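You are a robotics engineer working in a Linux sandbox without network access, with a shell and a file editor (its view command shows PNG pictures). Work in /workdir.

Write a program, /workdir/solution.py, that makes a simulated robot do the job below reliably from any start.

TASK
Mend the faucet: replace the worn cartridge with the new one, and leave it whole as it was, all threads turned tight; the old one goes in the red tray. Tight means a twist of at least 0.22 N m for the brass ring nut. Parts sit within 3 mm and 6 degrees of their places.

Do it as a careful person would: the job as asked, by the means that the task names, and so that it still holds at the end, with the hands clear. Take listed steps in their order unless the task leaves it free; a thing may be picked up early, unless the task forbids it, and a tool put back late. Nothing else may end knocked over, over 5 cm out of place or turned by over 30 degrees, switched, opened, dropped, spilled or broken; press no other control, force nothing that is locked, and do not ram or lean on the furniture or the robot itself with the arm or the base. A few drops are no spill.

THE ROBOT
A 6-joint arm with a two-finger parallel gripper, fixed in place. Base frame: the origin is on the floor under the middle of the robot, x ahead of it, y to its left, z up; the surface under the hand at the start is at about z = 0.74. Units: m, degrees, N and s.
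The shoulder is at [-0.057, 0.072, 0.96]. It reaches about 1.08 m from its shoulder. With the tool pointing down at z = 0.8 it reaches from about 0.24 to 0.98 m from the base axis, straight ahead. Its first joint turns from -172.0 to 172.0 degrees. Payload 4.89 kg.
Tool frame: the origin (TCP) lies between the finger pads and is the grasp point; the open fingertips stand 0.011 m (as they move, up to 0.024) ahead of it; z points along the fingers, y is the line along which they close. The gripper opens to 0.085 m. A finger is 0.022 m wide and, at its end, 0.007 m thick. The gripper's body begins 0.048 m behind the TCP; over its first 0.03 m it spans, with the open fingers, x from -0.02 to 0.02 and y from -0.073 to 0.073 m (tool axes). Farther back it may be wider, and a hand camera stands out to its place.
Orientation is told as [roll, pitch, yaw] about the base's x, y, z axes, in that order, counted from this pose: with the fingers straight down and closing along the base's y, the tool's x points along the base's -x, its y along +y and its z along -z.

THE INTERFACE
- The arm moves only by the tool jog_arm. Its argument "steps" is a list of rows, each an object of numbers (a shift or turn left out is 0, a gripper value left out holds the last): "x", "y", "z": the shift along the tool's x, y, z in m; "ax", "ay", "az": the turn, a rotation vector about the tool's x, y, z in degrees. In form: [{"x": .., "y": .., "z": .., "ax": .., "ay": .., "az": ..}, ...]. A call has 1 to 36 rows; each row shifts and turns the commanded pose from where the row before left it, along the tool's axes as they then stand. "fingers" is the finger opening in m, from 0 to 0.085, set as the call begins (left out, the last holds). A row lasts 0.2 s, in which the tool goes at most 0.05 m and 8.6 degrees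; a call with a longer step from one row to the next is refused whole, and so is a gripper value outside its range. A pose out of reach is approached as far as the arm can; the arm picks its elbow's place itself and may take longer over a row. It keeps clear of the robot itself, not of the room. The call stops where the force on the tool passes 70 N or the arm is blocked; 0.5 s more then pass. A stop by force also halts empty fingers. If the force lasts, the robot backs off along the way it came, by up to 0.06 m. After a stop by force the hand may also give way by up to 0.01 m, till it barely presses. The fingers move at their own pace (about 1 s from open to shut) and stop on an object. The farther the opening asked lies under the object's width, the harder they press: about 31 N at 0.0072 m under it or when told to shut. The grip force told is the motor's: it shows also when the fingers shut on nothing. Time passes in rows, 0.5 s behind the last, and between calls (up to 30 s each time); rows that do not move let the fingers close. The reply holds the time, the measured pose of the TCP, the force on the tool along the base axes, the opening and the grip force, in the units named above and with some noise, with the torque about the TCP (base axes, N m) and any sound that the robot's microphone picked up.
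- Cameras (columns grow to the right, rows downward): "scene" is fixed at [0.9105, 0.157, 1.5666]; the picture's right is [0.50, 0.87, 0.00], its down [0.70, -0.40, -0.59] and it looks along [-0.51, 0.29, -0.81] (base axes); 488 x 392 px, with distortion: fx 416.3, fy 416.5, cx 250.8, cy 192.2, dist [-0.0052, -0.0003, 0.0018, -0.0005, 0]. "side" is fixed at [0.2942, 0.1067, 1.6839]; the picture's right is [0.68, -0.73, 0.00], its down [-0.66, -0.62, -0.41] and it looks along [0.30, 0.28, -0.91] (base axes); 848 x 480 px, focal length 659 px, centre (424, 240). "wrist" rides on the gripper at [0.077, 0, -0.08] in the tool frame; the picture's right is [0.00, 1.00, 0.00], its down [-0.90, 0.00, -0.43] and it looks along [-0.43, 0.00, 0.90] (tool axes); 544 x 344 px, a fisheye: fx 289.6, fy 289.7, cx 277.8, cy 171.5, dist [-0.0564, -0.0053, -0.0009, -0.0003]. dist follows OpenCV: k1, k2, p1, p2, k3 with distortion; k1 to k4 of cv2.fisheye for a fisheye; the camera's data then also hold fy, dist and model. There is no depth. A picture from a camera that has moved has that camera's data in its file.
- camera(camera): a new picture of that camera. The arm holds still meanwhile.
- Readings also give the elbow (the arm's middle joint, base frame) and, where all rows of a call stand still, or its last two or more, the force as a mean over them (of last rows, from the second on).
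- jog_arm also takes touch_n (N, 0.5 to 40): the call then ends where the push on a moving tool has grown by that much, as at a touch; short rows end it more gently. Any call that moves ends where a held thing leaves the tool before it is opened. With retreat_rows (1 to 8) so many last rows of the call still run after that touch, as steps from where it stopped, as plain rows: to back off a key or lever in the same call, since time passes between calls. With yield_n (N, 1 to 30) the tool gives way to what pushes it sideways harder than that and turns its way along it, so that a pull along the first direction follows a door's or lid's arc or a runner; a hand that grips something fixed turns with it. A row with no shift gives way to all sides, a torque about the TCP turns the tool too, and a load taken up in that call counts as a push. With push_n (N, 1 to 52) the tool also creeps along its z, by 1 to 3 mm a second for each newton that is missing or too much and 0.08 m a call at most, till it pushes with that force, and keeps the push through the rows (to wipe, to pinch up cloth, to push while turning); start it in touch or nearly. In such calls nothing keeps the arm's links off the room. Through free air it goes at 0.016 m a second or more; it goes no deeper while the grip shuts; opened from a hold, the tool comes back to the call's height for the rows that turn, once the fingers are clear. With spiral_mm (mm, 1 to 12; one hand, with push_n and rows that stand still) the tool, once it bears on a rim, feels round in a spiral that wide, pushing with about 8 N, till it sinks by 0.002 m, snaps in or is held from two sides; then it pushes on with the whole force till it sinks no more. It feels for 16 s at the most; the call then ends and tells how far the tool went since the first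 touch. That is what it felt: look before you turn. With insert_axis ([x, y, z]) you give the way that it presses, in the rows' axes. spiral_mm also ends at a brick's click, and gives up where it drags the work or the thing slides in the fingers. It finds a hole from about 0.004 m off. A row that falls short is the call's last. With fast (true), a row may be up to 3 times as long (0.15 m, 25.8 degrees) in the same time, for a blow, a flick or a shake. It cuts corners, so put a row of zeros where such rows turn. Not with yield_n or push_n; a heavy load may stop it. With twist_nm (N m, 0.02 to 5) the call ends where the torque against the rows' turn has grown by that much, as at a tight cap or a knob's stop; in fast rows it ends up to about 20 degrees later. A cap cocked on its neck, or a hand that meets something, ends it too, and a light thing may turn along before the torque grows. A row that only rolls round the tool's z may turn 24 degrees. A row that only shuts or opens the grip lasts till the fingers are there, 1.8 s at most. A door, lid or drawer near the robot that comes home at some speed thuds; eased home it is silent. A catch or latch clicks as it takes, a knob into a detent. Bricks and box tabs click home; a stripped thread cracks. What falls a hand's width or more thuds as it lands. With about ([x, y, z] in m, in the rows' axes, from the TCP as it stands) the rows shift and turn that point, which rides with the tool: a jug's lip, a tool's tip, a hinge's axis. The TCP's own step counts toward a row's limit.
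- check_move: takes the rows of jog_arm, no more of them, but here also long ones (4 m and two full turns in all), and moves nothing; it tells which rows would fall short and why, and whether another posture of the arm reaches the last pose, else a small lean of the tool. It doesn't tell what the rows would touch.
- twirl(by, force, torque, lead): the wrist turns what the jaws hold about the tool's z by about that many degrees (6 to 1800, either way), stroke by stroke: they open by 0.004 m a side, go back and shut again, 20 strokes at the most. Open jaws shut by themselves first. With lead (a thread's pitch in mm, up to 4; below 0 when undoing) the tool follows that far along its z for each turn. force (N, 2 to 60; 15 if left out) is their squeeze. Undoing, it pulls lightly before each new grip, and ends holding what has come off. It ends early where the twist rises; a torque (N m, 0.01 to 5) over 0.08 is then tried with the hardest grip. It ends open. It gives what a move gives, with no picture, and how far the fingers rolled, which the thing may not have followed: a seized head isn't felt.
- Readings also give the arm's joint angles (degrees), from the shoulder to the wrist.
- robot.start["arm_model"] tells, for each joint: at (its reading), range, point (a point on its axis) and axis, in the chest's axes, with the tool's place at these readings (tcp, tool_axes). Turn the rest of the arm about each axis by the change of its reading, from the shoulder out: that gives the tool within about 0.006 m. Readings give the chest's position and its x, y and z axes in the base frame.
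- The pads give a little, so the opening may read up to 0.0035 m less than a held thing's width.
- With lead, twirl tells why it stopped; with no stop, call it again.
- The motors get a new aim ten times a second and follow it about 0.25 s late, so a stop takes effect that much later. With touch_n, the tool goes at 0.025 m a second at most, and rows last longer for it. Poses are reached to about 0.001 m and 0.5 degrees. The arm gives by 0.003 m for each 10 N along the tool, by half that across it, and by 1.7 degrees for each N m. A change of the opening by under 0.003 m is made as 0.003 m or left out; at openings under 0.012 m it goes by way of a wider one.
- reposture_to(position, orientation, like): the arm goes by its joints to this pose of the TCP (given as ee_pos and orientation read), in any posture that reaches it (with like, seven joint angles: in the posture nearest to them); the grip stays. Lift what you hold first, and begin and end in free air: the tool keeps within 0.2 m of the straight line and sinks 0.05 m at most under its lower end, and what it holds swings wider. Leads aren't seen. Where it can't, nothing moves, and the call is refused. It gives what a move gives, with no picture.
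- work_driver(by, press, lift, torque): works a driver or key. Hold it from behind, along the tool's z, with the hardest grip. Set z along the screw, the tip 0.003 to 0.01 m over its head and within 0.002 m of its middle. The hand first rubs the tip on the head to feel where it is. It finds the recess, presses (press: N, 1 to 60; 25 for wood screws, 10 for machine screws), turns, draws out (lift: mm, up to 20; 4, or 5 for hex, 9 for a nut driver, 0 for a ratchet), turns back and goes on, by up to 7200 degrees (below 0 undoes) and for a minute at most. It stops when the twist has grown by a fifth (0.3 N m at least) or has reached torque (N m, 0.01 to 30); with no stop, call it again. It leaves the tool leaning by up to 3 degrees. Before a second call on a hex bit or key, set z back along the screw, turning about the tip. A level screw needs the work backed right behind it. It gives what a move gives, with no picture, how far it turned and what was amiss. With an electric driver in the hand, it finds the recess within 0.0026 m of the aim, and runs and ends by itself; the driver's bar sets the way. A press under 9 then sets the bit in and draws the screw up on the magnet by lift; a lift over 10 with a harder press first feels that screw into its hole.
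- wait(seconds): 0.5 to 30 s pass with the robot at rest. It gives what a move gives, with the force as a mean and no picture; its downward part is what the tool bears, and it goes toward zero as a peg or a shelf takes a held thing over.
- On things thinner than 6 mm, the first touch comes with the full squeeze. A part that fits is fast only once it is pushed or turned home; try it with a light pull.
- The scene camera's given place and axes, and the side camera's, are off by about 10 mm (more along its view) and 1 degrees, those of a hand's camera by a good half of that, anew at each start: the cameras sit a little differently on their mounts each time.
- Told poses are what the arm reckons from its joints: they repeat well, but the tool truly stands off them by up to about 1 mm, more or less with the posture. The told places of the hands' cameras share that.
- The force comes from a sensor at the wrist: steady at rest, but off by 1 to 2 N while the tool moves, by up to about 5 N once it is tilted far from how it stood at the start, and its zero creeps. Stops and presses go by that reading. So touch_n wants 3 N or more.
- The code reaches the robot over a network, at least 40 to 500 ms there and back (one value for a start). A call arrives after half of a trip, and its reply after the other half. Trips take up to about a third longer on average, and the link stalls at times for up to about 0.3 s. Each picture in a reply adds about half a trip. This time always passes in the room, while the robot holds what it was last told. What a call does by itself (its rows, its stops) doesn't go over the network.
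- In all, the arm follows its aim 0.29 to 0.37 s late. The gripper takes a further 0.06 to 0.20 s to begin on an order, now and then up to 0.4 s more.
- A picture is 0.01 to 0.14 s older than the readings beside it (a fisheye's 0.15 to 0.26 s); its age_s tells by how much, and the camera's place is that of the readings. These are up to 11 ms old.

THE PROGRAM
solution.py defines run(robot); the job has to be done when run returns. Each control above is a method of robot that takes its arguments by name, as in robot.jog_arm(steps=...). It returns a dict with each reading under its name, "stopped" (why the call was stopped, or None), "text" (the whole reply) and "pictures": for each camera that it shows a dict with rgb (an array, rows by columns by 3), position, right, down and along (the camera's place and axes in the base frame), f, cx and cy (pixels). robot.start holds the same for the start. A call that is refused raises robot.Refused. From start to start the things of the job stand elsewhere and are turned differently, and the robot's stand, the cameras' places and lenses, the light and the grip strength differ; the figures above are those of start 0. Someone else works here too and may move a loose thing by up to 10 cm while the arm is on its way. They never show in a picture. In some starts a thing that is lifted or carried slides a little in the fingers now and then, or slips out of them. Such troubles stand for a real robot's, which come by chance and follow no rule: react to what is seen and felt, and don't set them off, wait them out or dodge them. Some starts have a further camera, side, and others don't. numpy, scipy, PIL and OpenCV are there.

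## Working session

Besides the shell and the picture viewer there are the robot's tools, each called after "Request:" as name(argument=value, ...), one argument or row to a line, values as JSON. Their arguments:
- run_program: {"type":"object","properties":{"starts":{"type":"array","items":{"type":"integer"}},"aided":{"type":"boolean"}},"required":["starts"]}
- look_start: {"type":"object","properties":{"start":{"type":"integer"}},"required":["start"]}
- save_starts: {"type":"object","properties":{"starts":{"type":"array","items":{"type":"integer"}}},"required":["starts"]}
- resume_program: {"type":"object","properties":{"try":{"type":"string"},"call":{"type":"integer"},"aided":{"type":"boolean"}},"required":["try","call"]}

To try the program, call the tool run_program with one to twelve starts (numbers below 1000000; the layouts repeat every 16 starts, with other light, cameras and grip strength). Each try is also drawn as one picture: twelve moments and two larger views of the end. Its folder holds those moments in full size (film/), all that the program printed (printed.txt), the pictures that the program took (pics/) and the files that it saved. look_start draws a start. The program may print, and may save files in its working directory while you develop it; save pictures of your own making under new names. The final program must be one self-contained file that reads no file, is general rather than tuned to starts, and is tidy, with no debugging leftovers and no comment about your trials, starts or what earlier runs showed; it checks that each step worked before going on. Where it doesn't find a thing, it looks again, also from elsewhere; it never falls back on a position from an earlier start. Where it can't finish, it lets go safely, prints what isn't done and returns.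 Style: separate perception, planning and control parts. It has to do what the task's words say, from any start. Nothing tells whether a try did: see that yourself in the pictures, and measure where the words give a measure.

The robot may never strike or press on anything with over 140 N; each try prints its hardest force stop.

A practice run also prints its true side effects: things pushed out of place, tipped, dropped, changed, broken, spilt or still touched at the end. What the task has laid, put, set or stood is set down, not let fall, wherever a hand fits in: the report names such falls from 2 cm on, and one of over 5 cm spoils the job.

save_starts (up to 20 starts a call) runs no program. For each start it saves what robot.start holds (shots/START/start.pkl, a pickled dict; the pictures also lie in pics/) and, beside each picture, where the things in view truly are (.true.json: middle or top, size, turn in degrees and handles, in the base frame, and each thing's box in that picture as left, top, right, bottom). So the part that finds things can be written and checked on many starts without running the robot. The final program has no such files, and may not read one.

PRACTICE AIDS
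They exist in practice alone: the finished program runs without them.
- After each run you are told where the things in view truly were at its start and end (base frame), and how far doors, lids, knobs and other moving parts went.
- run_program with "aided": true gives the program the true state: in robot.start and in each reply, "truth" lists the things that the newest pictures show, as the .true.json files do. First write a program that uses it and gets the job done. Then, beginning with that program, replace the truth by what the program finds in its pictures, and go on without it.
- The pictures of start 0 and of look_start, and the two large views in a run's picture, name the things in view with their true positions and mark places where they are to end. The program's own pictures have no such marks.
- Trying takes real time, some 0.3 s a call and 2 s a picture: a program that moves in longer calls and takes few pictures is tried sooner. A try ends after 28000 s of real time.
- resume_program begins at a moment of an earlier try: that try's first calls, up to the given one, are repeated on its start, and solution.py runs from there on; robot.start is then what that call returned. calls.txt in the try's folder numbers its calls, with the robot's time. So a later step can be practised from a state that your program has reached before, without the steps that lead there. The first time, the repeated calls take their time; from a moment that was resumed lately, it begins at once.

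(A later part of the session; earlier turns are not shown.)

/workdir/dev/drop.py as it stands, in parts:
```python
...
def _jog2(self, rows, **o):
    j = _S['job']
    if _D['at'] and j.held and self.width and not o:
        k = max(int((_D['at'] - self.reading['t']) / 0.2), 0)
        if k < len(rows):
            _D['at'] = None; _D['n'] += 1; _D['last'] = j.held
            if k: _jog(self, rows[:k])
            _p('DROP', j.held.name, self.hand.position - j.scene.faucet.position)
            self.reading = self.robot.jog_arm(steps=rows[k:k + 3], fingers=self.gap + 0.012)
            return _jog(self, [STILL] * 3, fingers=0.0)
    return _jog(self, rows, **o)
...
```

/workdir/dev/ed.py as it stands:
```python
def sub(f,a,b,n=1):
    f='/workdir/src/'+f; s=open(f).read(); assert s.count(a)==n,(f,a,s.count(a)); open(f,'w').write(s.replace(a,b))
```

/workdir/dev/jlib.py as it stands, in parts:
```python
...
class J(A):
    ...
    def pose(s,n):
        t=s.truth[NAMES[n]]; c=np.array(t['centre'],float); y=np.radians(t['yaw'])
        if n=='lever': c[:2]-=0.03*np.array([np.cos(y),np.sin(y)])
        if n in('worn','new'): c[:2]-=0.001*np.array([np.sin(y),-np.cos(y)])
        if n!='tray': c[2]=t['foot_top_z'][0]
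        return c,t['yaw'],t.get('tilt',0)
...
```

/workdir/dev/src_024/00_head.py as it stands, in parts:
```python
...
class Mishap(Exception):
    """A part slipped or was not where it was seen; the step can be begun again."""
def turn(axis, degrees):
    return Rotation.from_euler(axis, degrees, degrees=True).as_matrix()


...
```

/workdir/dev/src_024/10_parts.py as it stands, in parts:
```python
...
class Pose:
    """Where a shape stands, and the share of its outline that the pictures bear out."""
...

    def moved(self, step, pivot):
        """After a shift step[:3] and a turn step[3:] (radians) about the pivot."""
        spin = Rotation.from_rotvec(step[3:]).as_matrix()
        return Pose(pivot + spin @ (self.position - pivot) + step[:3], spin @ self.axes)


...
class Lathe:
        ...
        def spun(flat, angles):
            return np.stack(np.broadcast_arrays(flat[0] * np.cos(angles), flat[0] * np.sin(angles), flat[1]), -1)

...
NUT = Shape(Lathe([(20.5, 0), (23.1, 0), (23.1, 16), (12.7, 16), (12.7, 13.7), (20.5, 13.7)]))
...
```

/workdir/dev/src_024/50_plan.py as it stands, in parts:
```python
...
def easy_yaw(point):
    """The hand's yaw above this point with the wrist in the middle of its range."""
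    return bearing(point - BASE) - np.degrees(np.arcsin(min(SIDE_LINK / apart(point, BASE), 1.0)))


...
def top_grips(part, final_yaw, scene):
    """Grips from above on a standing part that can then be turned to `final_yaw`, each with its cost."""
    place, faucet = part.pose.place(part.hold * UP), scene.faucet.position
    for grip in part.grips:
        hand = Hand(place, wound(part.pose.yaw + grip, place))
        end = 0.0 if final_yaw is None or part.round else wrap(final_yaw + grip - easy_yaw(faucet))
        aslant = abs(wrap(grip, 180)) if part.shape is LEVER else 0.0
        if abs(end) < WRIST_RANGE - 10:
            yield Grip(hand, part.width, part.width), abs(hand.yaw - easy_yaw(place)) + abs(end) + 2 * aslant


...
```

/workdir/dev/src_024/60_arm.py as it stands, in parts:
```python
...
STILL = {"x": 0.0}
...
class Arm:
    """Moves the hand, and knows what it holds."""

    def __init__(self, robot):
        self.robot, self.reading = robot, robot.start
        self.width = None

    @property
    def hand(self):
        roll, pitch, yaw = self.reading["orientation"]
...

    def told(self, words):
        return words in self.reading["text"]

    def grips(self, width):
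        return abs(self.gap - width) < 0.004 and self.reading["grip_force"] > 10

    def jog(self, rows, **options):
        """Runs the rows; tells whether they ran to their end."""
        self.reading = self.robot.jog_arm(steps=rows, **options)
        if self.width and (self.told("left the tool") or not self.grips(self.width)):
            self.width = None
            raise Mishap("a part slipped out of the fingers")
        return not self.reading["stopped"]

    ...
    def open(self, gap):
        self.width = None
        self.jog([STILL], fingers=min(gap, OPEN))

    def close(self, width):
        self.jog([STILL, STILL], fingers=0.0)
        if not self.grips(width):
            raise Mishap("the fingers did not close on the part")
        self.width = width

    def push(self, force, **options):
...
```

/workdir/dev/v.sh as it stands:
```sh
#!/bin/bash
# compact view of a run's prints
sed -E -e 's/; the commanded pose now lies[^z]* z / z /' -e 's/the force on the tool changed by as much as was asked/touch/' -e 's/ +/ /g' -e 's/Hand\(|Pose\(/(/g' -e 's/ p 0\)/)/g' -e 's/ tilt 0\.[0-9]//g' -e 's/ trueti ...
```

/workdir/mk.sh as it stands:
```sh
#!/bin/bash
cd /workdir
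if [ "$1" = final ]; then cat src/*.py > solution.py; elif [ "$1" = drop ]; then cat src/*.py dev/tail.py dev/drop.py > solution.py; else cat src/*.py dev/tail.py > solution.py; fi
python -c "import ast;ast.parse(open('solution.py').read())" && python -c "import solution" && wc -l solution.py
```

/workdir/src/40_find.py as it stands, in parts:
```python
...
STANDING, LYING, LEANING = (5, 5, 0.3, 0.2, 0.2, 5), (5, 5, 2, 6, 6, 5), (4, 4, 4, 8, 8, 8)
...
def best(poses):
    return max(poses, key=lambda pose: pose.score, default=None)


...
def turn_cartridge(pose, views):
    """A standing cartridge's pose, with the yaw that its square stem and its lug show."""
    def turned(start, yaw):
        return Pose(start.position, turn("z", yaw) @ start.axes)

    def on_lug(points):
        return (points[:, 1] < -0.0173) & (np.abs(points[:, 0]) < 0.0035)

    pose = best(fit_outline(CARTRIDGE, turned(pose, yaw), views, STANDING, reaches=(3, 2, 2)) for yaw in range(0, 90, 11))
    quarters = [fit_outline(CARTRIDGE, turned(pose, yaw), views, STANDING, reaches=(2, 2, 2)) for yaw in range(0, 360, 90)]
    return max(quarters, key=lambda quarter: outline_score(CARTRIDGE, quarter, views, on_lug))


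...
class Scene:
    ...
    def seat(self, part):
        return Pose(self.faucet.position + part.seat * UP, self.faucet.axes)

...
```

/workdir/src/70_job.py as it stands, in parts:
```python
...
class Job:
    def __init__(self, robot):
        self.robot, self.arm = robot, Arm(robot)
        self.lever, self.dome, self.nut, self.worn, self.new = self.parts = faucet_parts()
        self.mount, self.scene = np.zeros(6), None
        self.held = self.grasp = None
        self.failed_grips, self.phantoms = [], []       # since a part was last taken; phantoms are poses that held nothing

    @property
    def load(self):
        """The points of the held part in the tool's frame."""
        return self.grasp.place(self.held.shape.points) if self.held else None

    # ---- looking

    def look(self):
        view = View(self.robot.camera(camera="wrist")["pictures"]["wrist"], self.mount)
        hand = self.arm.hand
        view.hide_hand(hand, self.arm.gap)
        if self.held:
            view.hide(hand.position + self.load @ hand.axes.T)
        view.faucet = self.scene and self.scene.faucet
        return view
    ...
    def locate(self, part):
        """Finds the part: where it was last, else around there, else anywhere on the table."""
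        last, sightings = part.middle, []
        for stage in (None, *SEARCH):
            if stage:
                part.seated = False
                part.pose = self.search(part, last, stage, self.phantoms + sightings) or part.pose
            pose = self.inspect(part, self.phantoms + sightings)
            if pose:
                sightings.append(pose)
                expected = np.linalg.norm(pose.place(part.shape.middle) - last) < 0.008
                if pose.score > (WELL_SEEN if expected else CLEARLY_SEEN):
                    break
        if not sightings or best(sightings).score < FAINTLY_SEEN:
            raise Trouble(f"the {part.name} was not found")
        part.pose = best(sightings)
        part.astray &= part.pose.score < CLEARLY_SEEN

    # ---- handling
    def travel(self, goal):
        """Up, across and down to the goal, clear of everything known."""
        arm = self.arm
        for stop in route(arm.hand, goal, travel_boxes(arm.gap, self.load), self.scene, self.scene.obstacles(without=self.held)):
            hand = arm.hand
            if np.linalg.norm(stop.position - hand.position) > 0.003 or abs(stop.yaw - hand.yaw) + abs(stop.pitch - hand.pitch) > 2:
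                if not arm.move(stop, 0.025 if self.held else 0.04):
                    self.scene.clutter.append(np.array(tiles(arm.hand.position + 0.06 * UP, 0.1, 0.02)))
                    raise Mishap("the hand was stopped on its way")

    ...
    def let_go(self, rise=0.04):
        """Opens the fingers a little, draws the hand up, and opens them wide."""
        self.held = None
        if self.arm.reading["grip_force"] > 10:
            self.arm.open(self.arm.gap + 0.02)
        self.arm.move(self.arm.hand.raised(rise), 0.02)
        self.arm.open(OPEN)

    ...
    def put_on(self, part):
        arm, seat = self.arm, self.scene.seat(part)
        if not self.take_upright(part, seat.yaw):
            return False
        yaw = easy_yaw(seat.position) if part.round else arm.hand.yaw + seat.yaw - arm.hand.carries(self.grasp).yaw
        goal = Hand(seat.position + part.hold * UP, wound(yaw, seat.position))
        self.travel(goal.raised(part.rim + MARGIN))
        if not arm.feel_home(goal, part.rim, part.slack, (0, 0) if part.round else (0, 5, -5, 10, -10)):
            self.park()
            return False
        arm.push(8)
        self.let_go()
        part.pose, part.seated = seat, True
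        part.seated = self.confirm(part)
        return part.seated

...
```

```bash
cd /workdir/dev && python - <<'E'
from ed import sub
sub('60_arm.py','''        self.width = None

    @property
    def hand(self):''','''        self.loaded = False

    @property
    def hand(self):''')
sub('60_arm.py','''    def told(self, words):
        return words in self.reading["text"]

    def grips(self, width):
        return abs(self.gap - width) < 0.004 and self.reading["grip_force"] > 10
''','''    @property
    def holding(self):
        return self.gap > 0.004 and self.reading["grip_force"] > 10

    def told(self, words):
        return words in self.reading["text"]
''')
sub('60_arm.py','''        if self.width and (self.told("left the tool") or not self.grips(self.width)):
            self.width = None
''','''        if self.loaded and (self.told("left the tool") or not self.holding):
''')
sub('60_arm.py','''        self.width = None
        self.jog([STILL], fingers''','''        self.loaded = False
        self.jog([STILL], fingers''')
sub('60_arm.py','''        if not self.grips(width):
            raise Mishap("the fingers did not close on the part")
        self.width = width
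''','''        self.loaded = self.holding and abs(self.gap - width) < 0.004
        if not self.loaded:
            raise Mishap("the fingers did not close on the part")
''')
sub('60_arm.py','''        self.width = None
        self.reading = self.robot.twirl''','''        self.loaded = False
        self.reading = self.robot.twirl''')
sub('60_arm.py','''"""Moves the hand, and knows what it holds."""''','''"""Moves the hand, and notices when it loses what it holds."""''')
sub('70_job.py','''        arm = self.arm
        if self.held:
            if arm.width:
                arm.lower''','''        arm = self.arm
        arm.loaded = False
        if self.held:
            arm.jog([STILL] * 5)
            if arm.holding:
                arm.lower''')
sub('70_job.py','''        if self.arm.reading["grip_force"] > 10:
            self.arm.open(self.arm.gap + 0.02)
''','''        if self.arm.loaded or self.arm.holding:
            self.arm.open(self.arm.gap + 0.02)
''')
# the dome keeps its yaw
sub('10_parts.py','''    def moved(self, step, pivot):''','''    def spun(self, degrees):
        """After a turn about its own z."""
        return replace(self, axes=self.axes @ turn("z", degrees))

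    def moved(self, step, pivot):''')
sub('40_find.py','''    def turned(start, yaw):
        return Pose(start.position, turn("z", yaw) @ start.axes)

''','')
sub('40_find.py','''turned(pose, yaw), views, STANDING, reaches=(3, 2, 2))''','''pose.spun(yaw), views, STANDING, reaches=(3, 2, 2))''')
sub('40_find.py','''turned(pose, yaw), views, STANDING, reaches=(2, 2, 2))''','''pose.spun(yaw), views, STANDING, reaches=(2, 2, 2))''')
sub('70_job.py','''        last, sightings = part.middle, []''','''        last, yaw, sightings = part.middle, part.pose.yaw, []''')
sub('70_job.py','''        part.pose = best(sightings)
''','''        pose = best(sightings)
        part.pose = pose.spun(yaw - pose.yaw) if part.round else pose       # a round part does not show its yaw
''')
sub('50_plan.py','''if final_yaw is None or part.round else''','''if final_yaw is None or part.shape is NUT else''')
sub('70_job.py','''easy_yaw(seat.position) if part.round else''','''easy_yaw(seat.position) if part is self.nut else''')
E
cd /workdir && grep -n "width" src/60_arm.py src/70_job.py; sed -i 's/self\.width and not o/self.loaded and not o/' dev/drop.py; grep -n "\.yaw" src/*.py | grep -v "hand.yaw" | cut -c1-170
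```

```text
src/60_arm.py:70:    def close(self, width):
src/60_arm.py:72:        self.loaded = self.holding and abs(self.gap - width) < 0.004
src/70_job.py:189:            arm.close(grip.width)
src/70_job.py:207:            arm.close(self.nut.width)
src/70_job.py:334:        arm.open(self.nut.width + 0.02)
src/70_job.py:340:        arm.close(self.nut.width)
src/70_job.py:354:        arm.open(self.lever.width + 0.02)
src/70_job.py:358:        arm.close(self.lever.width)
src/10_parts.py:53:        return turn("xyz", (self.roll, self.pitch, self.yaw)) * (-1, 1, -1)
src/50_plan.py:108:    count = int(apart(start.position, goal.position) / 0.015 + (abs(goal.yaw - start.yaw) + abs(goal.pitch - start.pitch)) / 8)
src/50_plan.py:143:        hand = Hand(place, wound(part.pose.yaw + grip, place))
src/50_plan.py:152:    return pose.yaw + 90 if part.shape is LEVER and pose.tilt > 150 else bearing(-pose.axes[:, 2])
src/60_arm.py:47:        turning = abs(goal.yaw - start.yaw) + abs(goal.pitch - start.pitch) + abs(goal.roll - start.roll)
src/60_arm.py:86:            aim = replace(seat, yaw=seat.yaw + yaw)
src/70_job.py:74:        self.mount, faucet = mount, Pose(faucet.position, turn("z", faucet.yaw))
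src/70_job.py:117:        last, yaw, sightings = part.middle, part.pose.yaw, []
src/70_job.py:131:        part.pose = pose.spun(yaw - pose.yaw) if part.round else pose       # a round part does not show its yaw
src/70_job.py:271:            self.held.pose, self.held.astray = Pose(under, turn("z", arm.hand.carries(self.grasp).yaw)), True
src/70_job.py:316:        if not self.take_upright(part, seat.yaw):
src/70_job.py:348:        grip = Hand(seat.position + self.lever.hold * UP, wound(seat.yaw, seat.position))
```

```bash
cd /workdir && ./mk.sh drop
```

```text
1832 solution.py
```

Request:
run_program(
  starts=[28,29,30,31,32,33,34,35,36,37,38,39],
  aided=true,
)

```text
start 28: the program ran to its end; ended at 1407 s after 475 calls; force stops 0; side effects: none; picture: runs/026_start28/film.png
truly, at the start (base frame, m): new cartridge middle [0.591, 0.563, 0.779], turned 3.0 degrees; chrome dome cover middle [0.687, 0.48, 0.841], turned 0.0 degrees; chrome lever middle [0.717, 0.48, 0.879], turned 0.0 degrees; red tray top [0.816, 0.34, 0.744], turned -16.0 degrees
truly, at the end (base frame, m): new cartridge middle [0.687, 0.479, 0.838], turned 0.0 degrees; chrome dome cover middle [0.687, 0.48, 0.841], turned 10.0 degrees; chrome lever middle [0.717, 0.479, 0.879], turned -2.0 degrees; worn cartridge middle [0.802, 0.333, 0.783], turned 0.0 degrees; red tray top [0.816, 0.34, 0.744], turned -16.0 degrees; red tray middle [0.816, 0.34, 0.754], turned -16.0 degrees; faucet leaflet middle [0.71, 0.776, 0.873], turned -1.0 degrees
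                                                                                                                                                                                                                                                                                                                                                                                                                                                                                                                                                                                                                                                                                                                                                                                                                                                                                                                                                                                                                                                                                                                                                                                                                                                                                                                                                                                                                                                                                                                                                                                                                                                                                                                                                                                                                                                                                                                                                                                                                                                                                                                                                                                                                                                                                                 .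 mishaps ['98 a part slipped out of the fingers', '349 a part slipped out of the fingers', '685 a part slipped out of the fingers', '789 a part slipped out of the fingers', '842 something is in the way of the lever', '901 the lever has moved', '1237 the fingers did not close on the part']

start 29: the program ran to its end; ended at 1216 s after 410 calls; force stops 0; side effects: mixer nut was dropped, not set down; mixer lever was dropped, not set down; mixer worn was dropped, not set down; picture: runs/026_start29/film.png
truly, at the start (base frame, m): new cartridge middle [0.358, 0.403, 0.779], turned -56.0 degrees; chrome dome cover middle [0.487, 0.53, 0.841], turned 0.0 degrees; chrome lever middle [0.517, 0.53, 0.879], turned 0.0 degrees; red tray top [0.669, 0.408, 0.744], turned -8.0 degrees; green tube plug middle [0.062, 0.547, 0.748], turned 0.0 degrees; green tube middle [0.102, 0.435, 0.744]; red tube plug middle [0.009, 0.547, 0.748], turned 0.0 degrees; green tube plug middle [0.142, 0.547, 0.748], turned 0.0 degrees; red tube middle [-0.031, 0.435, 0.744]; red tube plug middle [-0.071, 0.547, 0.748], turned 0.0 degrees
truly, at the end (base frame, m): new cartridge middle [0.487, 0.529, 0.838], turned 0.0 degrees; chrome dome cover middle [0.487, 0.53, 0.841], turned 12.0 degrees; chrome lever middle [0.517, 0.529, 0.879], turned -2.0 degrees; worn cartridge middle [0.655, 0.401, 0.783], turned -4.0 degrees; red tray top [0.671, 0.408, 0.744], turned -10.0 degrees; red tray middle [0.671, 0.408, 0.754], turned -10.0 degrees; faucet leaflet middle [0.504, 0.845, 0.873], turned 10.0 degrees
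                                                                                                                                                                                                                                                                                                                                                                                                                                                                                                                                                                                                                                                                                                                                                                                                                                                                                                                                                                                                                                                                                                                                                                                                                                                                                                                                                                                                                                                                                                                                                                                                                                                                                                                                                                                                                                                                                                                                                                                                                                                                                                                                                                                                                                             .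 mishaps ['114 a part slipped out of the fingers', '196 a part slipped out of the fingers', '273 a part slipped out of the fingers', '529 a part slipped out of the fingers', '648 a part slipped out of the fingers', '757 a part slipped out of the fingers', '786 the fingers did not close on the part', '833 a part slipped out of the fingers']

start 30: the program ran to its end; ended at 1641 s after 534 calls; force stops 0; side effects: none; picture: runs/026_start30/film.png
truly, at the start (base frame, m): new cartridge middle [0.369, 0.465, 0.779], turned -93.0 degrees; chrome dome cover middle [0.587, 0.58, 0.841], turned 0.0 degrees; chrome lever middle [0.617, 0.58, 0.879], turned 0.0 degrees; red tray top [0.776, 0.435, 0.744], turned 0.0 degrees; green tube plug middle [0.242, 0.597, 0.748], turned 0.0 degrees; green tube middle [0.202, 0.484, 0.744]
truly, at the end (base frame, m): new cartridge middle [0.587, 0.578, 0.838], turned 0.0 degrees; chrome dome cover middle [0.588, 0.58, 0.841], turned 122.0 degrees; chrome lever middle [0.617, 0.58, 0.879], turned 1.0 degrees; worn cartridge middle [0.766, 0.427, 0.783], turned 0.0 degrees; red tray top [0.776, 0.435, 0.744], turned 0.0 degrees; faucet leaflet middle [0.597, 0.799, 0.873], turned 13.0 degrees; red tray middle [0.776, 0.435, 0.754], turned 0.0 degrees
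                                                                                                                                                                                                                                                                                                                                                                                                                                                                                                                                                                                                                                                                                                                                                                                                                                                                                                                                                                                                                                                                                                                                                                                                                                                                                                                                                                                                                                                                                                                                                                                                                                                                                                                                                                                                                                                                                                                                                                                                                                                                                                                                                                                                                                                                                                                                                                   .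 mishaps ['327 a part slipped out of the fingers', '660 a part slipped out of the fingers', '929 the fingers did not close on the part', '1158 a part slipped out of the fingers', '1465 something is in the way of the lever']

start 31: the program ran to its end; ended at 1341 s after 469 calls; force stops 0; side effects: mixer lever was dropped, not set down; mixer nut was dropped, not set down; picture: runs/026_start31/film.png
truly, at the start (base frame, m): new cartridge middle [0.422, 0.75, 0.779], turned -26.0 degrees; chrome dome cover middle [0.537, 0.63, 0.841], turned 0.0 degrees; chrome lever middle [0.567, 0.63, 0.879], turned 0.0 degrees; red tray top [0.636, 0.501, 0.744], turned -9.0 degrees
truly, at the end (base frame, m): new cartridge middle [0.538, 0.629, 0.838], turned 1.0 degrees; chrome dome cover middle [0.537, 0.63, 0.841], turned 0.0 degrees; chrome lever middle [0.567, 0.63, 0.879], turned 0.0 degrees; worn cartridge middle [0.627, 0.492, 0.783], turned 0.0 degrees; red tray top [0.636, 0.501, 0.744], turned -9.0 degrees; faucet leaflet middle [0.501, 0.906, 0.873], turned 4.0 degrees; red tray middle [0.636, 0.501, 0.754], turned -9.0 degrees
                                                                                                                                                                                                                                                                                                                                                                                                                                                                                                                                                                                                                                                                                                                                                                                                                                                                                                                                                                                                                                                                                                                                                                                                                                                   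                                                                                                                                                                                                                                                                                                                                                                                                                                                                                                                                                                                                                                                                                                                                                                                                                                                                                                                                                                                                                                                                                                          . mishaps ['92 a part slipped out of the fingers', '486 a part slipped out of the fingers', '732 the lever has moved', '763 something is in the way of the lever', '782 the lever has moved', '823 a part slipped out of the fingers']

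start 32: the program ran to its end; ended at 1694 s after 645 calls; force stops 0; side effects: mixer nut was dropped, not set down; mixer lever was dropped, not set down; picture: runs/026_start32/film.png
truly, at the start (base frame, m): new cartridge middle [0.36, 0.393, 0.779], turned 92.0 degrees; chrome dome cover middle [0.487, 0.48, 0.841], turned 0.0 degrees; chrome lever middle [0.517, 0.48, 0.879], turned 0.0 degrees; red tray top [0.681, 0.383, 0.744], turned 8.0 degrees
truly, at the end (base frame, m): new cartridge middle [0.639, 0.549, 0.779], turned 32.0 degrees; chrome dome cover middle [0.639, 0.55, 0.773], turned -24.0 degrees; brass ring nut middle [0.301, 0.367, 0.748], turned 19.0 degrees; chrome lever middle [0.517, 0.48, 0.879], turned 1.0 degrees; worn cartridge middle [0.684, 0.383, 0.783], turned 0.0 degrees; red tray top [0.695, 0.388, 0.744], turned 12.0 degrees; faucet leaflet middle [0.505, 0.692, 0.873], turned 8.0 degrees; red tray middle [0.695, 0.388, 0.754], turned 12.0 degrees
                                                                                                                                                                                                                                                                                                                                                                                                                                                                                                                                                                                                                                                                                                                                                                                                                                                                                                                                                                                                                                                                                                                                                                                                                                                                                                                                                                                                                 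                                                                                                                                                                                                                                                                                                                                                                                                                                                                                                                                                                                                                                                                                                                                                                                                                                                                  . mishaps ['110 a part slipped out of the fingers', '160 a part slipped out of the fingers', '413 a part slipped out of the fingers', '616 a part slipped out of the fingers', '1065 a part slipped out of the fingers', '1424 there is no room to put the dome down', '1476 a part slipped out of the fingers']

start 33: the program ran to its end; ended at 1454 s after 547 calls; force stops 0; side effects: none; picture: runs/026_start33/film.png
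truly, at the start (base frame, m): new cartridge middle [0.418, 0.548, 0.779], turned 148.0 degrees; chrome dome cover middle [0.637, 0.63, 0.841], turned 0.0 degrees; chrome lever middle [0.667, 0.63, 0.879], turned 0.0 degrees; red tray top [0.73, 0.482, 0.744], turned -2.0 degrees; green tube middle [0.252, 0.534, 0.744]; red tube middle [0.119, 0.535, 0.744]
truly, at the end (base frame, m): new cartridge middle [0.638, 0.629, 0.838], turned 0.0 degrees; chrome dome cover middle [0.636, 0.63, 0.841], turned 5.0 degrees; chrome lever middle [0.667, 0.63, 0.879], turned 0.0 degrees; worn cartridge middle [0.719, 0.462, 0.783], turned -2.0 degrees; red tray top [0.729, 0.452, 0.744], turned -14.0 degrees; red tray middle [0.729, 0.452, 0.754], turned -14.0 degrees; faucet leaflet middle [0.623, 0.934, 0.873], turned 12.0 degrees
                                                                                                                                                                                                                                                                                                                                                                                                                                                                                                                                                                                                                                                                                                                                                                                                                                                                                                                                                                                                                                                                                                                                                                                                                                                                                                                                                                                                                                                                                                                                                                                                                   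                                                                                                                                                                                                                                                                                                                                                                                                                                                                                                                                                                         . mishaps ['102 a part slipped out of the fingers', '170 a part slipped out of the fingers', '410 a part slipped out of the fingers', '514 a part slipped out of the fingers', '624 a part slipped out of the fingers', '900 something is in the way of the lever', '987 something is in the way of the lever', '1025 the fingers did not close on the part', '1219 a part slipped out of the fingers']

start 34: the program ran to its end; ended at 1943 s after 571 calls; force stops 0; side effects: none; picture: runs/026_start34/film.png
truly, at the start (base frame, m): new cartridge middle [0.393, 0.53, 0.779], turned -161.0 degrees; chrome dome cover middle [0.587, 0.53, 0.841], turned 0.0 degrees; chrome lever middle [0.617, 0.53, 0.879], turned 0.0 degrees; red tray top [0.742, 0.399, 0.744], turned -14.0 degrees
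truly, at the end (base frame, m): new cartridge middle [0.587, 0.529, 0.838], turned 1.0 degrees; chrome dome cover middle [0.588, 0.531, 0.841], turned -9.0 degrees; chrome lever middle [0.424, 0.555, 0.756], turned 24.0 degrees; worn cartridge middle [0.727, 0.392, 0.783], turned 0.0 degrees; red tray top [0.742, 0.399, 0.744], turned -14.0 degrees; green tube plug middle [0.242, 0.547, 0.748], turned 0.0 degrees; faucet leaflet middle [0.59, 0.755, 0.873], turned 9.0 degrees; green tube middle [0.202, 0.435, 0.744]; green tube plug middle [0.162, 0.547, 0.748], turned 0.0 degrees
                                                                                                                                                                                                                                                                                                                                                                                                                                                                                                                                                                                                                                                                                                                                                                                                                                                                                                                                                                                                                                                                                                                                                                                                                                                                                                                                                                                                                                                                                                                                                                                                                                                                                                                                                                                                                                                                                 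                                                                                                                                                                                                                                                                                                                                                                     . mishaps ['98 a part slipped out of the fingers', '344 a part slipped out of the fingers', '684 a part slipped out of the fingers', '862 something is in the way of the dome', '945 something is in the way of the lever', '971 something is in the way of the lever', '1484 the lever has moved', '1849 a part slipped out of the fingers']

start 35: the program ran to its end; ended at 1446 s after 458 calls; force stops 0; side effects: mixer worn was dropped, not set down; picture: runs/026_start35/film.png
truly, at the start (base frame, m): new cartridge middle [0.532, 0.412, 0.779], turned 95.0 degrees; chrome dome cover middle [0.587, 0.53, 0.841], turned 0.0 degrees; chrome lever middle [0.617, 0.53, 0.879], turned 0.0 degrees; red tray top [0.764, 0.452, 0.744], turned -6.0 degrees
truly, at the end (base frame, m): new cartridge middle [0.587, 0.529, 0.838], turned -1.0 degrees; chrome dome cover middle [0.586, 0.531, 0.841], turned 5.0 degrees; chrome lever middle [0.617, 0.531, 0.879], turned 2.0 degrees; worn cartridge middle [0.753, 0.444, 0.783], turned -1.0 degrees; red tray top [0.764, 0.452, 0.744], turned -6.0 degrees; faucet leaflet middle [0.551, 0.762, 0.873], turned -15.0 degrees; red tray middle [0.764, 0.452, 0.754], turned -6.0 degrees
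                                                                                                                                                                                                                                                                                                                                                                                                                                                                                                                                                                                                                                                                                                                                                                                                                                                                                                                                                                                                                                                                                                                                                                                                                                                                                                                                                                                                                                                                                                                                                                                                                                                                                                                                                                                                                                                                                                                                                                                                                                                                                                                                                                                                                                                                                                                                   .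 mishaps ['109 a part slipped out of the fingers', '344 a part slipped out of the fingers', '460 a part slipped out of the fingers', '616 a part slipped out of the fingers', '660 a part slipped out of the fingers', '951 a part slipped out of the fingers']

start 36: the program ran to its end; ended at 1188 s after 546 calls; force stops 0; side effects: none; picture: runs/026_start36/film.png
truly, at the start (base frame, m): new cartridge middle [0.445, 0.463, 0.779], turned -20.0 degrees; chrome dome cover middle [0.637, 0.58, 0.841], turned 0.0 degrees; chrome lever middle [0.667, 0.58, 0.879], turned 0.0 degrees; red tray top [0.816, 0.472, 0.744], turned -35.0 degrees; red tube middle [0.119, 0.485, 0.744]; red tube plug middle [0.079, 0.597, 0.748], turned 0.0 degrees; red tube plug middle [0.159, 0.597, 0.748], turned 0.0 degrees; green tube middle [0.252, 0.485, 0.744]; green tube plug middle [0.212, 0.597, 0.748], turned 0.0 degrees; green tube plug middle [0.292, 0.597, 0.748], turned 0.0 degrees
truly, at the end (base frame, m): new cartridge middle [0.637, 0.579, 0.838], turned 4.0 degrees; chrome dome cover middle [0.638, 0.58, 0.841], turned 27.0 degrees; brass ring nut middle [0.486, 0.776, 0.763], turned 109.0 degrees; chrome lever middle [0.667, 0.58, 0.879], turned 0.0 degrees; worn cartridge middle [0.803, 0.466, 0.783], turned 1.0 degrees; red tray top [0.816, 0.472, 0.744], turned -35.0 degrees; faucet leaflet middle [0.623, 0.877, 0.873], turned -8.0 degrees; red tray middle [0.816, 0.472, 0.754], turned -35.0 degrees
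                                                                                                                                                                                                                                                                                                                                                                                                                                                                                                                                                                                                                                                                                                                                                                                                                                                                                                                                                                                                                                                                                                                                                                                                                                                                                                                                                                                                                                                                                                                                                                                                                                                                                                                                                                                                                                                                                                                                                                                                                                                                    .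 mishaps ['144 a part slipped out of the fingers', '350 a part slipped out of the fingers', '540 something is in the way of the nut', '566 something is in the way of the nut', '594 something is in the way of the nut', '624 something is in the way of the nut', '650 something is in the way of the nut', '679 something is in the way of the nut', '709 something is in the way of the nut', '736 something is in the way of the nut', '765 something is in the way of the nut', '827 a part slipped out of the fingers']

start 37: the program ran to its end; ended at 2688 s after 849 calls; force stops 0; side effects: none; picture: runs/026_start37/film.png
truly, at the start (base frame, m): new cartridge middle [0.496, 0.393, 0.779], turned -29.0 degrees; chrome dome cover middle [0.637, 0.53, 0.841], turned 0.0 degrees; chrome lever middle [0.667, 0.53, 0.879], turned 0.0 degrees; red tray top [0.831, 0.453, 0.744], turned 7.0 degrees; green tube plug middle [0.292, 0.547, 0.748], turned 0.0 degrees; green tube middle [0.252, 0.434, 0.744]; green tube plug middle [0.212, 0.547, 0.748], turned 0.0 degrees; red tube plug middle [0.159, 0.547, 0.748], turned 0.0 degrees; red tube middle [0.119, 0.435, 0.744]; red tube plug middle [0.079, 0.547, 0.748], turned 0.0 degrees; faucet leaflet middle [0.612, 0.741, 0.873], turned 3.0 degrees
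truly, at the end (base frame, m): 
                                                                                                                                                                                                                                                                                                                                                                                                                                                                                                                                                                                                                                                                                                                                                                                                                                                                                                                                                                                                                                                                                                                                                                                                                                                                                                                                                                                                                                                                                                                                                                                                                                                                                                                                                                                                                                                                                                                                                                    .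 mishaps ['138 a part slipped out of the fingers', '407 a part slipped out of the fingers', '464 a part slipped out of the fingers', '567 a part slipped out of the fingers', '831 a part slipped out of the fingers', '1005 a part slipped out of the fingers', '1200 the fingers did not close on the part', '1414 the nut has moved', '1478 the fingers did not close on the part', '1668 the nut has moved', '1865 the nut has moved', '2078 the fingers did not close on the part', '2282 the fingers did not close on the part', '2484 the fingers did not close on the part', '2574 a part slipped out of the fingers']

start 38: the program ran to its end; ended at 1442 s after 481 calls; force stops 0; side effects: none; picture: runs/026_start38/film.png
truly, at the start (base frame, m): new cartridge middle [0.422, 0.505, 0.779], turned 133.0 degrees; chrome dome cover middle [0.537, 0.53, 0.841], turned 0.0 degrees; chrome lever middle [0.567, 0.53, 0.879], turned 0.0 degrees; red tray top [0.718, 0.389, 0.744], turned -26.0 degrees; green tube plug middle [0.192, 0.547, 0.748], turned 0.0 degrees; green tube plug middle [0.112, 0.547, 0.748], turned 0.0 degrees; red tube plug middle [0.059, 0.547, 0.748], turned 0.0 degrees; green tube middle [0.152, 0.434, 0.744]; red tube plug middle [-0.021, 0.547, 0.748], turned 0.0 degrees; red tube middle [0.019, 0.435, 0.744]
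truly, at the end (base frame, m): new cartridge middle [0.537, 0.529, 0.838], turned 0.0 degrees; chrome dome cover middle [0.537, 0.53, 0.841], turned 9.0 degrees; chrome lever middle [0.567, 0.53, 0.879], turned 1.0 degrees; worn cartridge middle [0.706, 0.384, 0.783], turned 1.0 degrees; red tray top [0.718, 0.389, 0.744], turned -26.0 degrees; faucet leaflet middle [0.519, 0.741, 0.873], turned 7.0 degrees
                                                                                                                                                                                                                                                                                                                                                                                                                                                                                                                                                                                                                                                                                                                                                                                                                                                                                                                                                                                                                                                                                                                                                                                                                                                                                                                                                                                                                                                                                                                                                                                                                                                                                                                                                                                                                                                                                                                                                                                                                                                                 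                                                                                                                                                                                                                                                . mishaps ['93 a part slipped out of the fingers', '158 a part slipped out of the fingers', '466 a part slipped out of the fingers', '808 a part slipped out of the fingers', '1185 the lever has moved', '1216 the lever has moved', '1289 something is in the way of the lever']

start 39: the program ran to its end; ended at 1027 s after 396 calls; force stops 0; side effects: none; picture: runs/026_start39/film.png
truly, at the start (base frame, m): new cartridge middle [0.441, 0.679, 0.779], turned -67.0 degrees; chrome dome cover middle [0.587, 0.68, 0.841], turned 0.0 degrees; chrome lever middle [0.617, 0.68, 0.879], turned 0.0 degrees; red tray top [0.759, 0.55, 0.744], turned -10.0 degrees
truly, at the end (base frame, m): new cartridge middle [0.587, 0.679, 0.838], turned -1.0 degrees; chrome dome cover middle [0.587, 0.68, 0.841], turned 0.0 degrees; chrome lever middle [0.617, 0.679, 0.879], turned -1.0 degrees; worn cartridge middle [0.749, 0.541, 0.783], turned 0.0 degrees; red tray top [0.759, 0.55, 0.744], turned -10.0 degrees; faucet leaflet middle [0.575, 0.917, 0.873], turned -1.0 degrees; red tray middle [0.759, 0.55, 0.754], turned -10.0 degrees
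                                                                                                                                                                                                                                                                                                                                                                                                                                                                                                                                                                                                                                                                                                                                                                                                                                                                                                                                                                                                                                                                                                                                                                                                                                                                                                                                                                                                                                                                                                                                                                                                                                                                                                                                                                                                                                                                                                                                                                                                                                                                                                                                                                                                                                                                                                                                                                                                                                                               .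 mishaps ['95 a part slipped out of the fingers', '480 a part slipped out of the fingers', '750 a part slipped out of the fingers']
```

```bash
cd /workdir; dev/v.sh 026_start32 200 | awk '$1>=560 || /LOST/' | grep -v -E "turn_cartr|recover| find_part" | cut -c1-200 | head -120
```

```text
 564 TRUE moved new cartridge [0.36 0.393 0.779] -> [0.487 0.479 0.838] yaw 0.0 tilt 0
 569 - inspect new cartridge => ([0.4872 0.4804 0.7992] yaw -0.5 sc 0.53) ERR [0.2 0.4 0.2] yaw -0.5 
 569 < put_on => True 
 569 > put_on nut [call 197]
 578 - inspect nut [0] => ([0.6239 0.3409 0.7561] yaw 0.1 tilt 178.0 sc 0.46) TOPPLED true centre [0.623, 0.34, 0.748] yaw 131.0 tilt 180 z [0.74, 0.756] mine [0.624 0.3406 0.7481] 
 586 - inspect worn cartridge [0] => ([0.6845 0.3851 0.745 ] yaw -1.4 sc 0.42) ERR [0.5 1.1 1. ] yaw -1.4 
 586 - choose_grip nut -0.004334 [0] => ([0.615 0.3357 0.7745] yaw 28.1 p -58) gap 0.067 
 604 - reach nut ([0.615 0.3357 0.7745] yaw 28.1 p -58) gap 0.067  
 609 - parking_place nut ([0.0103 0.0005 0.0185] yaw 160.9 tilt 58.6 sc 0.00) 0.0471 28.2 => ([0.3077 0.3702 0.7626] yaw -53.7 p 72) 
 616 * jog_arm heard: thud | stopped in row 9: the held thing left the tool z 0.8913 gap 0.0199 Tz 0.01
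 616 ! put_on Mishap a part slipped out of the fingers
 622 > put_on nut [call 220]
 624 TRUE moved brass ring nut [0.623 0.34 0.748] -> [0.559 0.323 0.748] yaw 112.0 tilt 180
 628 - inspect nut [0] => ([0.5601 0.3233 0.7553] yaw 0.3 tilt 179.1 sc 0.49) TOPPLED true centre [0.559, 0.323, 0.748] yaw 112.0 tilt 180 z [0.74, 0.756] mine [0.5601 0.3234 0.7473] cpu 9
 628 - choose_grip nut -0.004334 [0] => ([0.5515 0.318 0.7745] yaw 32.5 p -58) gap 0.066 
 656 - reach nut ([0.5515 0.318 0.7745] yaw 32.5 p -58) gap 0.066  
 660 - parking_place nut ([ 0.0109 -0.0001 0.019 ] yaw -95.4 tilt 57.2 sc 0.00) 0.0471 32.3 => ([0.2977 0.3802 0.7626] yaw -53.7 p 72) 
 675 - is_bare arr => True 
 683 - lower ([0.2977 0.3802 0.7576] yaw -53.7 p 72) => True at [0.298 0.3803 0.7642] F 1.8 
 688 - set_down ([0.2977 0.3802 0.7626] yaw -53.7 p 72) => True 
 688 < put_on => False 
 688 > put_on nut [call 245]
 696 TRUE moved brass ring nut [0.282 0.402 0.869] -> [0.248 0.434 0.748] yaw 42.0 tilt 180
 700 - inspect nut [0] => ([0.2477 0.4343 0.7566] yaw 0.5 tilt 178.2 sc 0.49) TOPPLED true centre [0.248, 0.434, 0.748] yaw 42.0 tilt 180 z [0.74, 0.756] mine [0.2478 0.4345 0.7486] cpu 7
 714 - inspect lever [0] => ([0.3005 0.4826 0.7398] yaw 0.5 sc 0.53) ERR [ 0.5 0.6 -0.2] yaw 0.5 
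 714 - choose_grip nut -0.004334 [0] => ([0.244 0.4301 0.7685] yaw 49.0 p -30) gap 0.066 
 734 - reach nut ([0.244 0.4301 0.7685] yaw 49.0 p -30) gap 0.066  
 738 - parking_place nut ([ 0.0006 -0.0005 0.0131] yaw 78.3 tilt 28.2 sc 0.00) 0.0471 48.9 => ([0.2977 0.3802 0.7664] yaw -53.7 p 72) 
 752 - is_bare arr => True 
 760 - lower ([0.2977 0.3802 0.7614] yaw -53.7 p 72) => True at [0.2983 0.3803 0.7665] F 1.7 
 765 - set_down ([0.2977 0.3802 0.7664] yaw -53.7 p 72) => True 
 765 < put_on => False 
 765 > put_on nut [call 276]
 773 TRUE moved brass ring nut [0.285 0.397 0.864] -> [0.261 0.427 0.748] yaw -54.0 tilt 180
 777 - inspect nut [0] => ([0.2609 0.4266 0.7568] yaw -0.2 tilt 178.0 sc 0.50) TOPPLED true centre [0.261, 0.427, 0.748] yaw -54.0 tilt 180 z [0.74, 0.756] mine [0.261 0.4269 0.7488] cpu 8
 792 - inspect lever [0] => ([0.3007 0.4826 0.7398] yaw 0.5 sc 0.54) ERR [ 0.7 0.6 -0.2] yaw 0.5 
 792 - choose_grip nut -0.004334 [0] => ([0.257 0.4226 0.7685] yaw 48.2 p -30) gap 0.067 
 812 - reach nut ([0.257 0.4226 0.7685] yaw 48.2 p -30) gap 0.067  
 817 - parking_place nut ([0.0007 0.0004 0.0127] yaw -96.7 tilt 28.2 sc 0.00) 0.0477 48.1 => ([0.2977 0.3802 0.7662] yaw -53.7 p 72) 
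 831 - is_bare arr => True 
 839 - lower ([0.2977 0.3802 0.7612] yaw -53.7 p 72) => True at [0.2981 0.3806 0.7665] F 1.2 
 844 - set_down ([0.2977 0.3802 0.7662] yaw -53.7 p 72) => True 
 844 < put_on => False 
 844 > put_on nut [call 307]
 852 TRUE moved brass ring nut [0.285 0.397 0.864] -> [0.262 0.439 0.748] yaw -158.0 tilt 180
 856 - inspect nut [0] => ([0.2624 0.4384 0.7562] yaw 0.5 tilt 177.9 sc 0.46) TOPPLED true centre [0.262, 0.439, 0.748] yaw -158.0 tilt 180 z [0.74, 0.756] mine [0.2625 0.4387 0.7482] cpu 8
 871 - inspect lever [0] => ([0.3006 0.4828 0.7399] yaw 0.5 sc 0.54) ERR [ 0.6 0.8 -0.1] yaw 0.5 
 871 - choose_grip nut -0.004334 [0] => ([0.2587 0.4342 0.7685] yaw 50.6 p -30) gap 0.066 
 888 - reach nut ([0.2587 0.4342 0.7685] yaw 50.6 p -30) gap 0.066  
 893 - parking_place nut ([0.0011 0.0002 0.013 ] yaw 84.4 tilt 28.2 sc 0.00) 0.046 50.4 => ([0.2977 0.3802 0.7659] yaw -53.7 p 72) 
 908 - is_bare arr => True 
 916 - lower ([0.2977 0.3802 0.7609] yaw -53.7 p 72) => True at [0.2975 0.3797 0.766 ] F 1.2 
 921 - set_down ([0.2977 0.3802 0.7659] yaw -53.7 p 72) => True 
 921 < put_on => False 
 921 > put_on nut [call 336]
 933 - inspect nut [0] => ([0.2635 0.4269 0.7565] yaw -0.3 tilt 177.8 sc 0.50) TOPPLED true centre [0.285, 0.397, 0.864] yaw 15.0 tilt 78 z [0.832, 0.896] mine [0.2637 0.4271 0.7485] cpu 7
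 947 - inspect lever [0] => ([0.3008 0.4825 0.7397] yaw 0.5 sc 0.54) ERR [ 0.8 0.5 -0.3] yaw 0.5 
 947 - choose_grip nut -0.004334 [0] => ([0.2602 0.4224 0.7685] yaw 53.5 p -30) gap 0.066 
 967 - reach nut ([0.2602 0.4224 0.7685] yaw 53.5 p -30) gap 0.066  
 972 - parking_place nut ([0.0011 0.0005 0.0133] yaw -91.1 tilt 27.8 sc 0.00) 0.0477 53.6 => ([0.2977 0.3802 0.766 ] yaw -53.7 p 72) 
 986 - is_bare arr => True 
 995 - lower ([0.2977 0.3802 0.761 ] yaw -53.7 p 72) => True at [0.298 0.3801 0.7663] F 1.5 
 1000 - set_down ([0.2977 0.3802 0.766 ] yaw -53.7 p 72) => True 
 1000 < put_on => False 
 1000 > put_on nut [call 367]
 1008 TRUE moved brass ring nut [0.285 0.398 0.864] -> [0.264 0.431 0.748] yaw -19.0 tilt 180
 1012 - inspect nut [0] => ([0.2645 0.4311 0.7562] yaw -0.2 tilt 179.2 sc 0.48) TOPPLED true centre [0.264, 0.431, 0.748] yaw -19.0 tilt 180 z [0.74, 0.756] mine [0.2646 0.4311 0.7482] cpu 9
 1028 - inspect lever [0] => ([0.3006 0.4826 0.7397] yaw 0.4 sc 0.53) ERR [ 0.6 0.6 -0.3] yaw 0.4 
 1028 - choose_grip nut -0.004334 [0] => ([0.2613 0.4261 0.7685] yaw 55.6 p -30) gap 0.066 
 1048 - reach nut ([0.2613 0.4261 0.7685] yaw 55.6 p -30) gap 0.066  
 1052 - parking_place nut ([0.0001 0.0001 0.0137] yaw 91.3 tilt 29.4 sc 0.00) 0.0477 55.7 => ([0.3077 0.3802 0.7669] yaw -53.7 p 72) 
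 1065 * jog_arm heard: thud | stopped in row 11: the held thing left the tool z 0.8837 gap 0.0319 Tz 0.19
 1065 ! put_on Mishap a part slipped out of the fingers
 1072 > put_on nut [call 394]
 1077 TRUE moved brass ring nut [0.264 0.431 0.748] -> [0.257 0.446 0.748] yaw -124.0 tilt 180
 1082 - inspect nut [0] => ([0.2575 0.4451 0.7569] yaw 0.1 tilt 179.0 sc 0.48) TOPPLED true centre [0.257, 0.446, 0.748] yaw -124.0 tilt 180 z [0.74, 0.756] mine [0.2576 0.4452 0.7489] cpu 9
 1097 - inspect lever [0] => ([0.3006 0.4827 0.7398] yaw 0.5 sc 0.56) ERR [ 0.6 0.7 -0.2] yaw 0.5 
 1097 - choose_grip nut -0.004334 [0] => ([0.2539 0.4405 0.7688] yaw 51.1 p -30) gap 0.066 
 1117 - reach nut ([0.2539 0.4405 0.7688] yaw 51.1 p -30) gap 0.066  
 1122 - parking_place nut ([0.0007 0.0001 0.014 ] yaw -92.2 tilt 28.9 sc 0.00) 0.0467 51 => ([0.3077 0.3802 0.7666] yaw -53.7 p 72) 
 1136 - is_bare arr => True 
 1144 - lower ([0.3077 0.3802 0.7616] yaw -53.7 p 72) => True at [0.308 0.3798 0.7664] F 0.1 
 1150 - set_down ([0.3077 0.3802 0.7666] yaw -53.7 p 72) => True 
 1150 < put_on => False 
 1150 > put_on nut [call 424]
 1157 TRUE moved brass ring nut [0.294 0.398 0.864] -> [0.276 0.428 0.748] yaw 123.0 tilt 180
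 1162 - inspect nut [0] => ([0.2769 0.4285 0.7561] yaw 0.4 tilt 179.1 sc 0.49) TOPPLED true centre [0.276, 0.428, 0.748] yaw 123.0 tilt 180 z [0.74, 0.756] mine [0.2768 0.4284 0.7481] cpu 9
 1177 - inspect lever [0] => ([0.3006 0.4827 0.7396] yaw 0.4 sc 0.51) ERR [ 0.6 0.7 -0.4] yaw 0.4 
 1177 - choose_grip nut -0.004334 [0] => ([0.2726 0.4241 0.7685] yaw 45.9 p -30) gap 0.066 
 1197 - reach nut ([0.2726 0.4241 0.7685] yaw 45.9 p -30) gap 0.066  
 1201 - parking_place nut ([ 0.0015 -0.0004 0.014 ] yaw 82.5 tilt 30.8 sc 0.00) 0.0477 46.2 => ([0.2977 0.3802 0.7656] yaw -53.7 p 72) 
 1216 - is_bare arr => True 
 1225 - lower ([0.2977 0.3802 0.7606] yaw -53.7 p 72) => True at [0.2987 0.38 0.7657] F 1.1 
 1230 - set_down ([0.2977 0.3802 0.7656] yaw -53.7 p 72) => True 
 1230 < put_on => False 
LOST put the nut on a part slipped out of the fingers
 1233 > put_on dome [call 457]
 1240 TRUE moved brass ring nut [0.285 0.398 0.865] -> [0.263 0.428 0.748] yaw 27.0 tilt 180
 1244 - inspect dome [0] => ([0.4477 0.3614 0.74 ] yaw 0.3 sc 0.50) ERR [0.7 0.4 0. ] yaw -2.7 
 1244 - choose_grip dome -0.004334 [0] => ([0.4477 0.3614 0.766 ] yaw 36.1) gap 0.073 
 1256 - reach dome ([0.4477 0.3614 0.766 ] yaw 36.1) gap 0.073  
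 1266 DROP dome [0.0002 0.0008 0.1804]
 1277 - lower ([0.4877 0.4802 0.8492] yaw 35.9) => True at [0.488 0.4803 0.8815] F 0.1 
 1285 * jog_arm the tool went since the first touch: [0.0018, 0.0004, 0.0003] | stopped in row 4: it sank and bears again, or is held from two sides z 0.8815 gap 0.0127 Tz 0.01
 1287 - push 10 => at [0.4894 0.4802 0.8817] F -1.7 
 1295 - lower ([0.4877 0.4802 0.8492] yaw 35.9) => True at [0.4876 0.4802 0.8813] F -1.9 
 1313 * jog_arm the tool went since the first touch: [-0.0021, -0.0007, 0.0003] z 0.8816 gap 0.0123 Tz -0.15
 1314 - push 10 => at [0.4856 0.479 0.8817] F 0.5 
 1316 - feel_home ([0.4877 0.4802 0.8522] yaw 35.9) 0.018 0.009 (0, 0) => False 
 1316 - parking_place dome ([ 0. -0.0003 0.0245] yaw -144.1 tilt 179.7 sc 0.00) 0.0123 31.5 => ([0.3777 0.3802 0.7648] yaw 31.5) 
 1325 TRUE moved new cartridge [0.487 0.479 0.838] -> [0.38 0.381 0.817] yaw 33.0 tilt 1
 1325 - is_bare arr => True 
 1329 - lower ([0.3777 0.3802 0.7788] yaw 31.5) 0.005 => True at [0.3777 0.3809 0.8232] F -1.0 
 1330 - lower ([0.3777 0.3802 0.7788] yaw 31.5) 0.005 => True at [0.3778 0.3809 0.8232] F -0.9 
 1330 - set_down ([0.3777 0.3802 0.7648] yaw 31.5) => False 
 1330 - parking_place dome ([ 0. -0.0003 0.0245] yaw -144.1 tilt 179.7 sc 0.00) 0.0097 31.8 => ([0.4577 0.3602 0.7648] yaw 31.8) 
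 1335 TRUE moved new cartridge [0.38 0.381 0.817] -> [0.459 0.36 0.816] yaw 33.0 tilt 1
 1335 - is_bare arr => True 
 1339 - lower ([0.4577 0.3602 0.7788] yaw 31.8) 0.005 => True at [0.4575 0.3605 0.823 ] F -0.9 
 1340 - lower ([0.4577 0.3602 0.7788] yaw 31.8) 0.005 => True at [0.4577 0.3605 0.8229] F -1.4 
```

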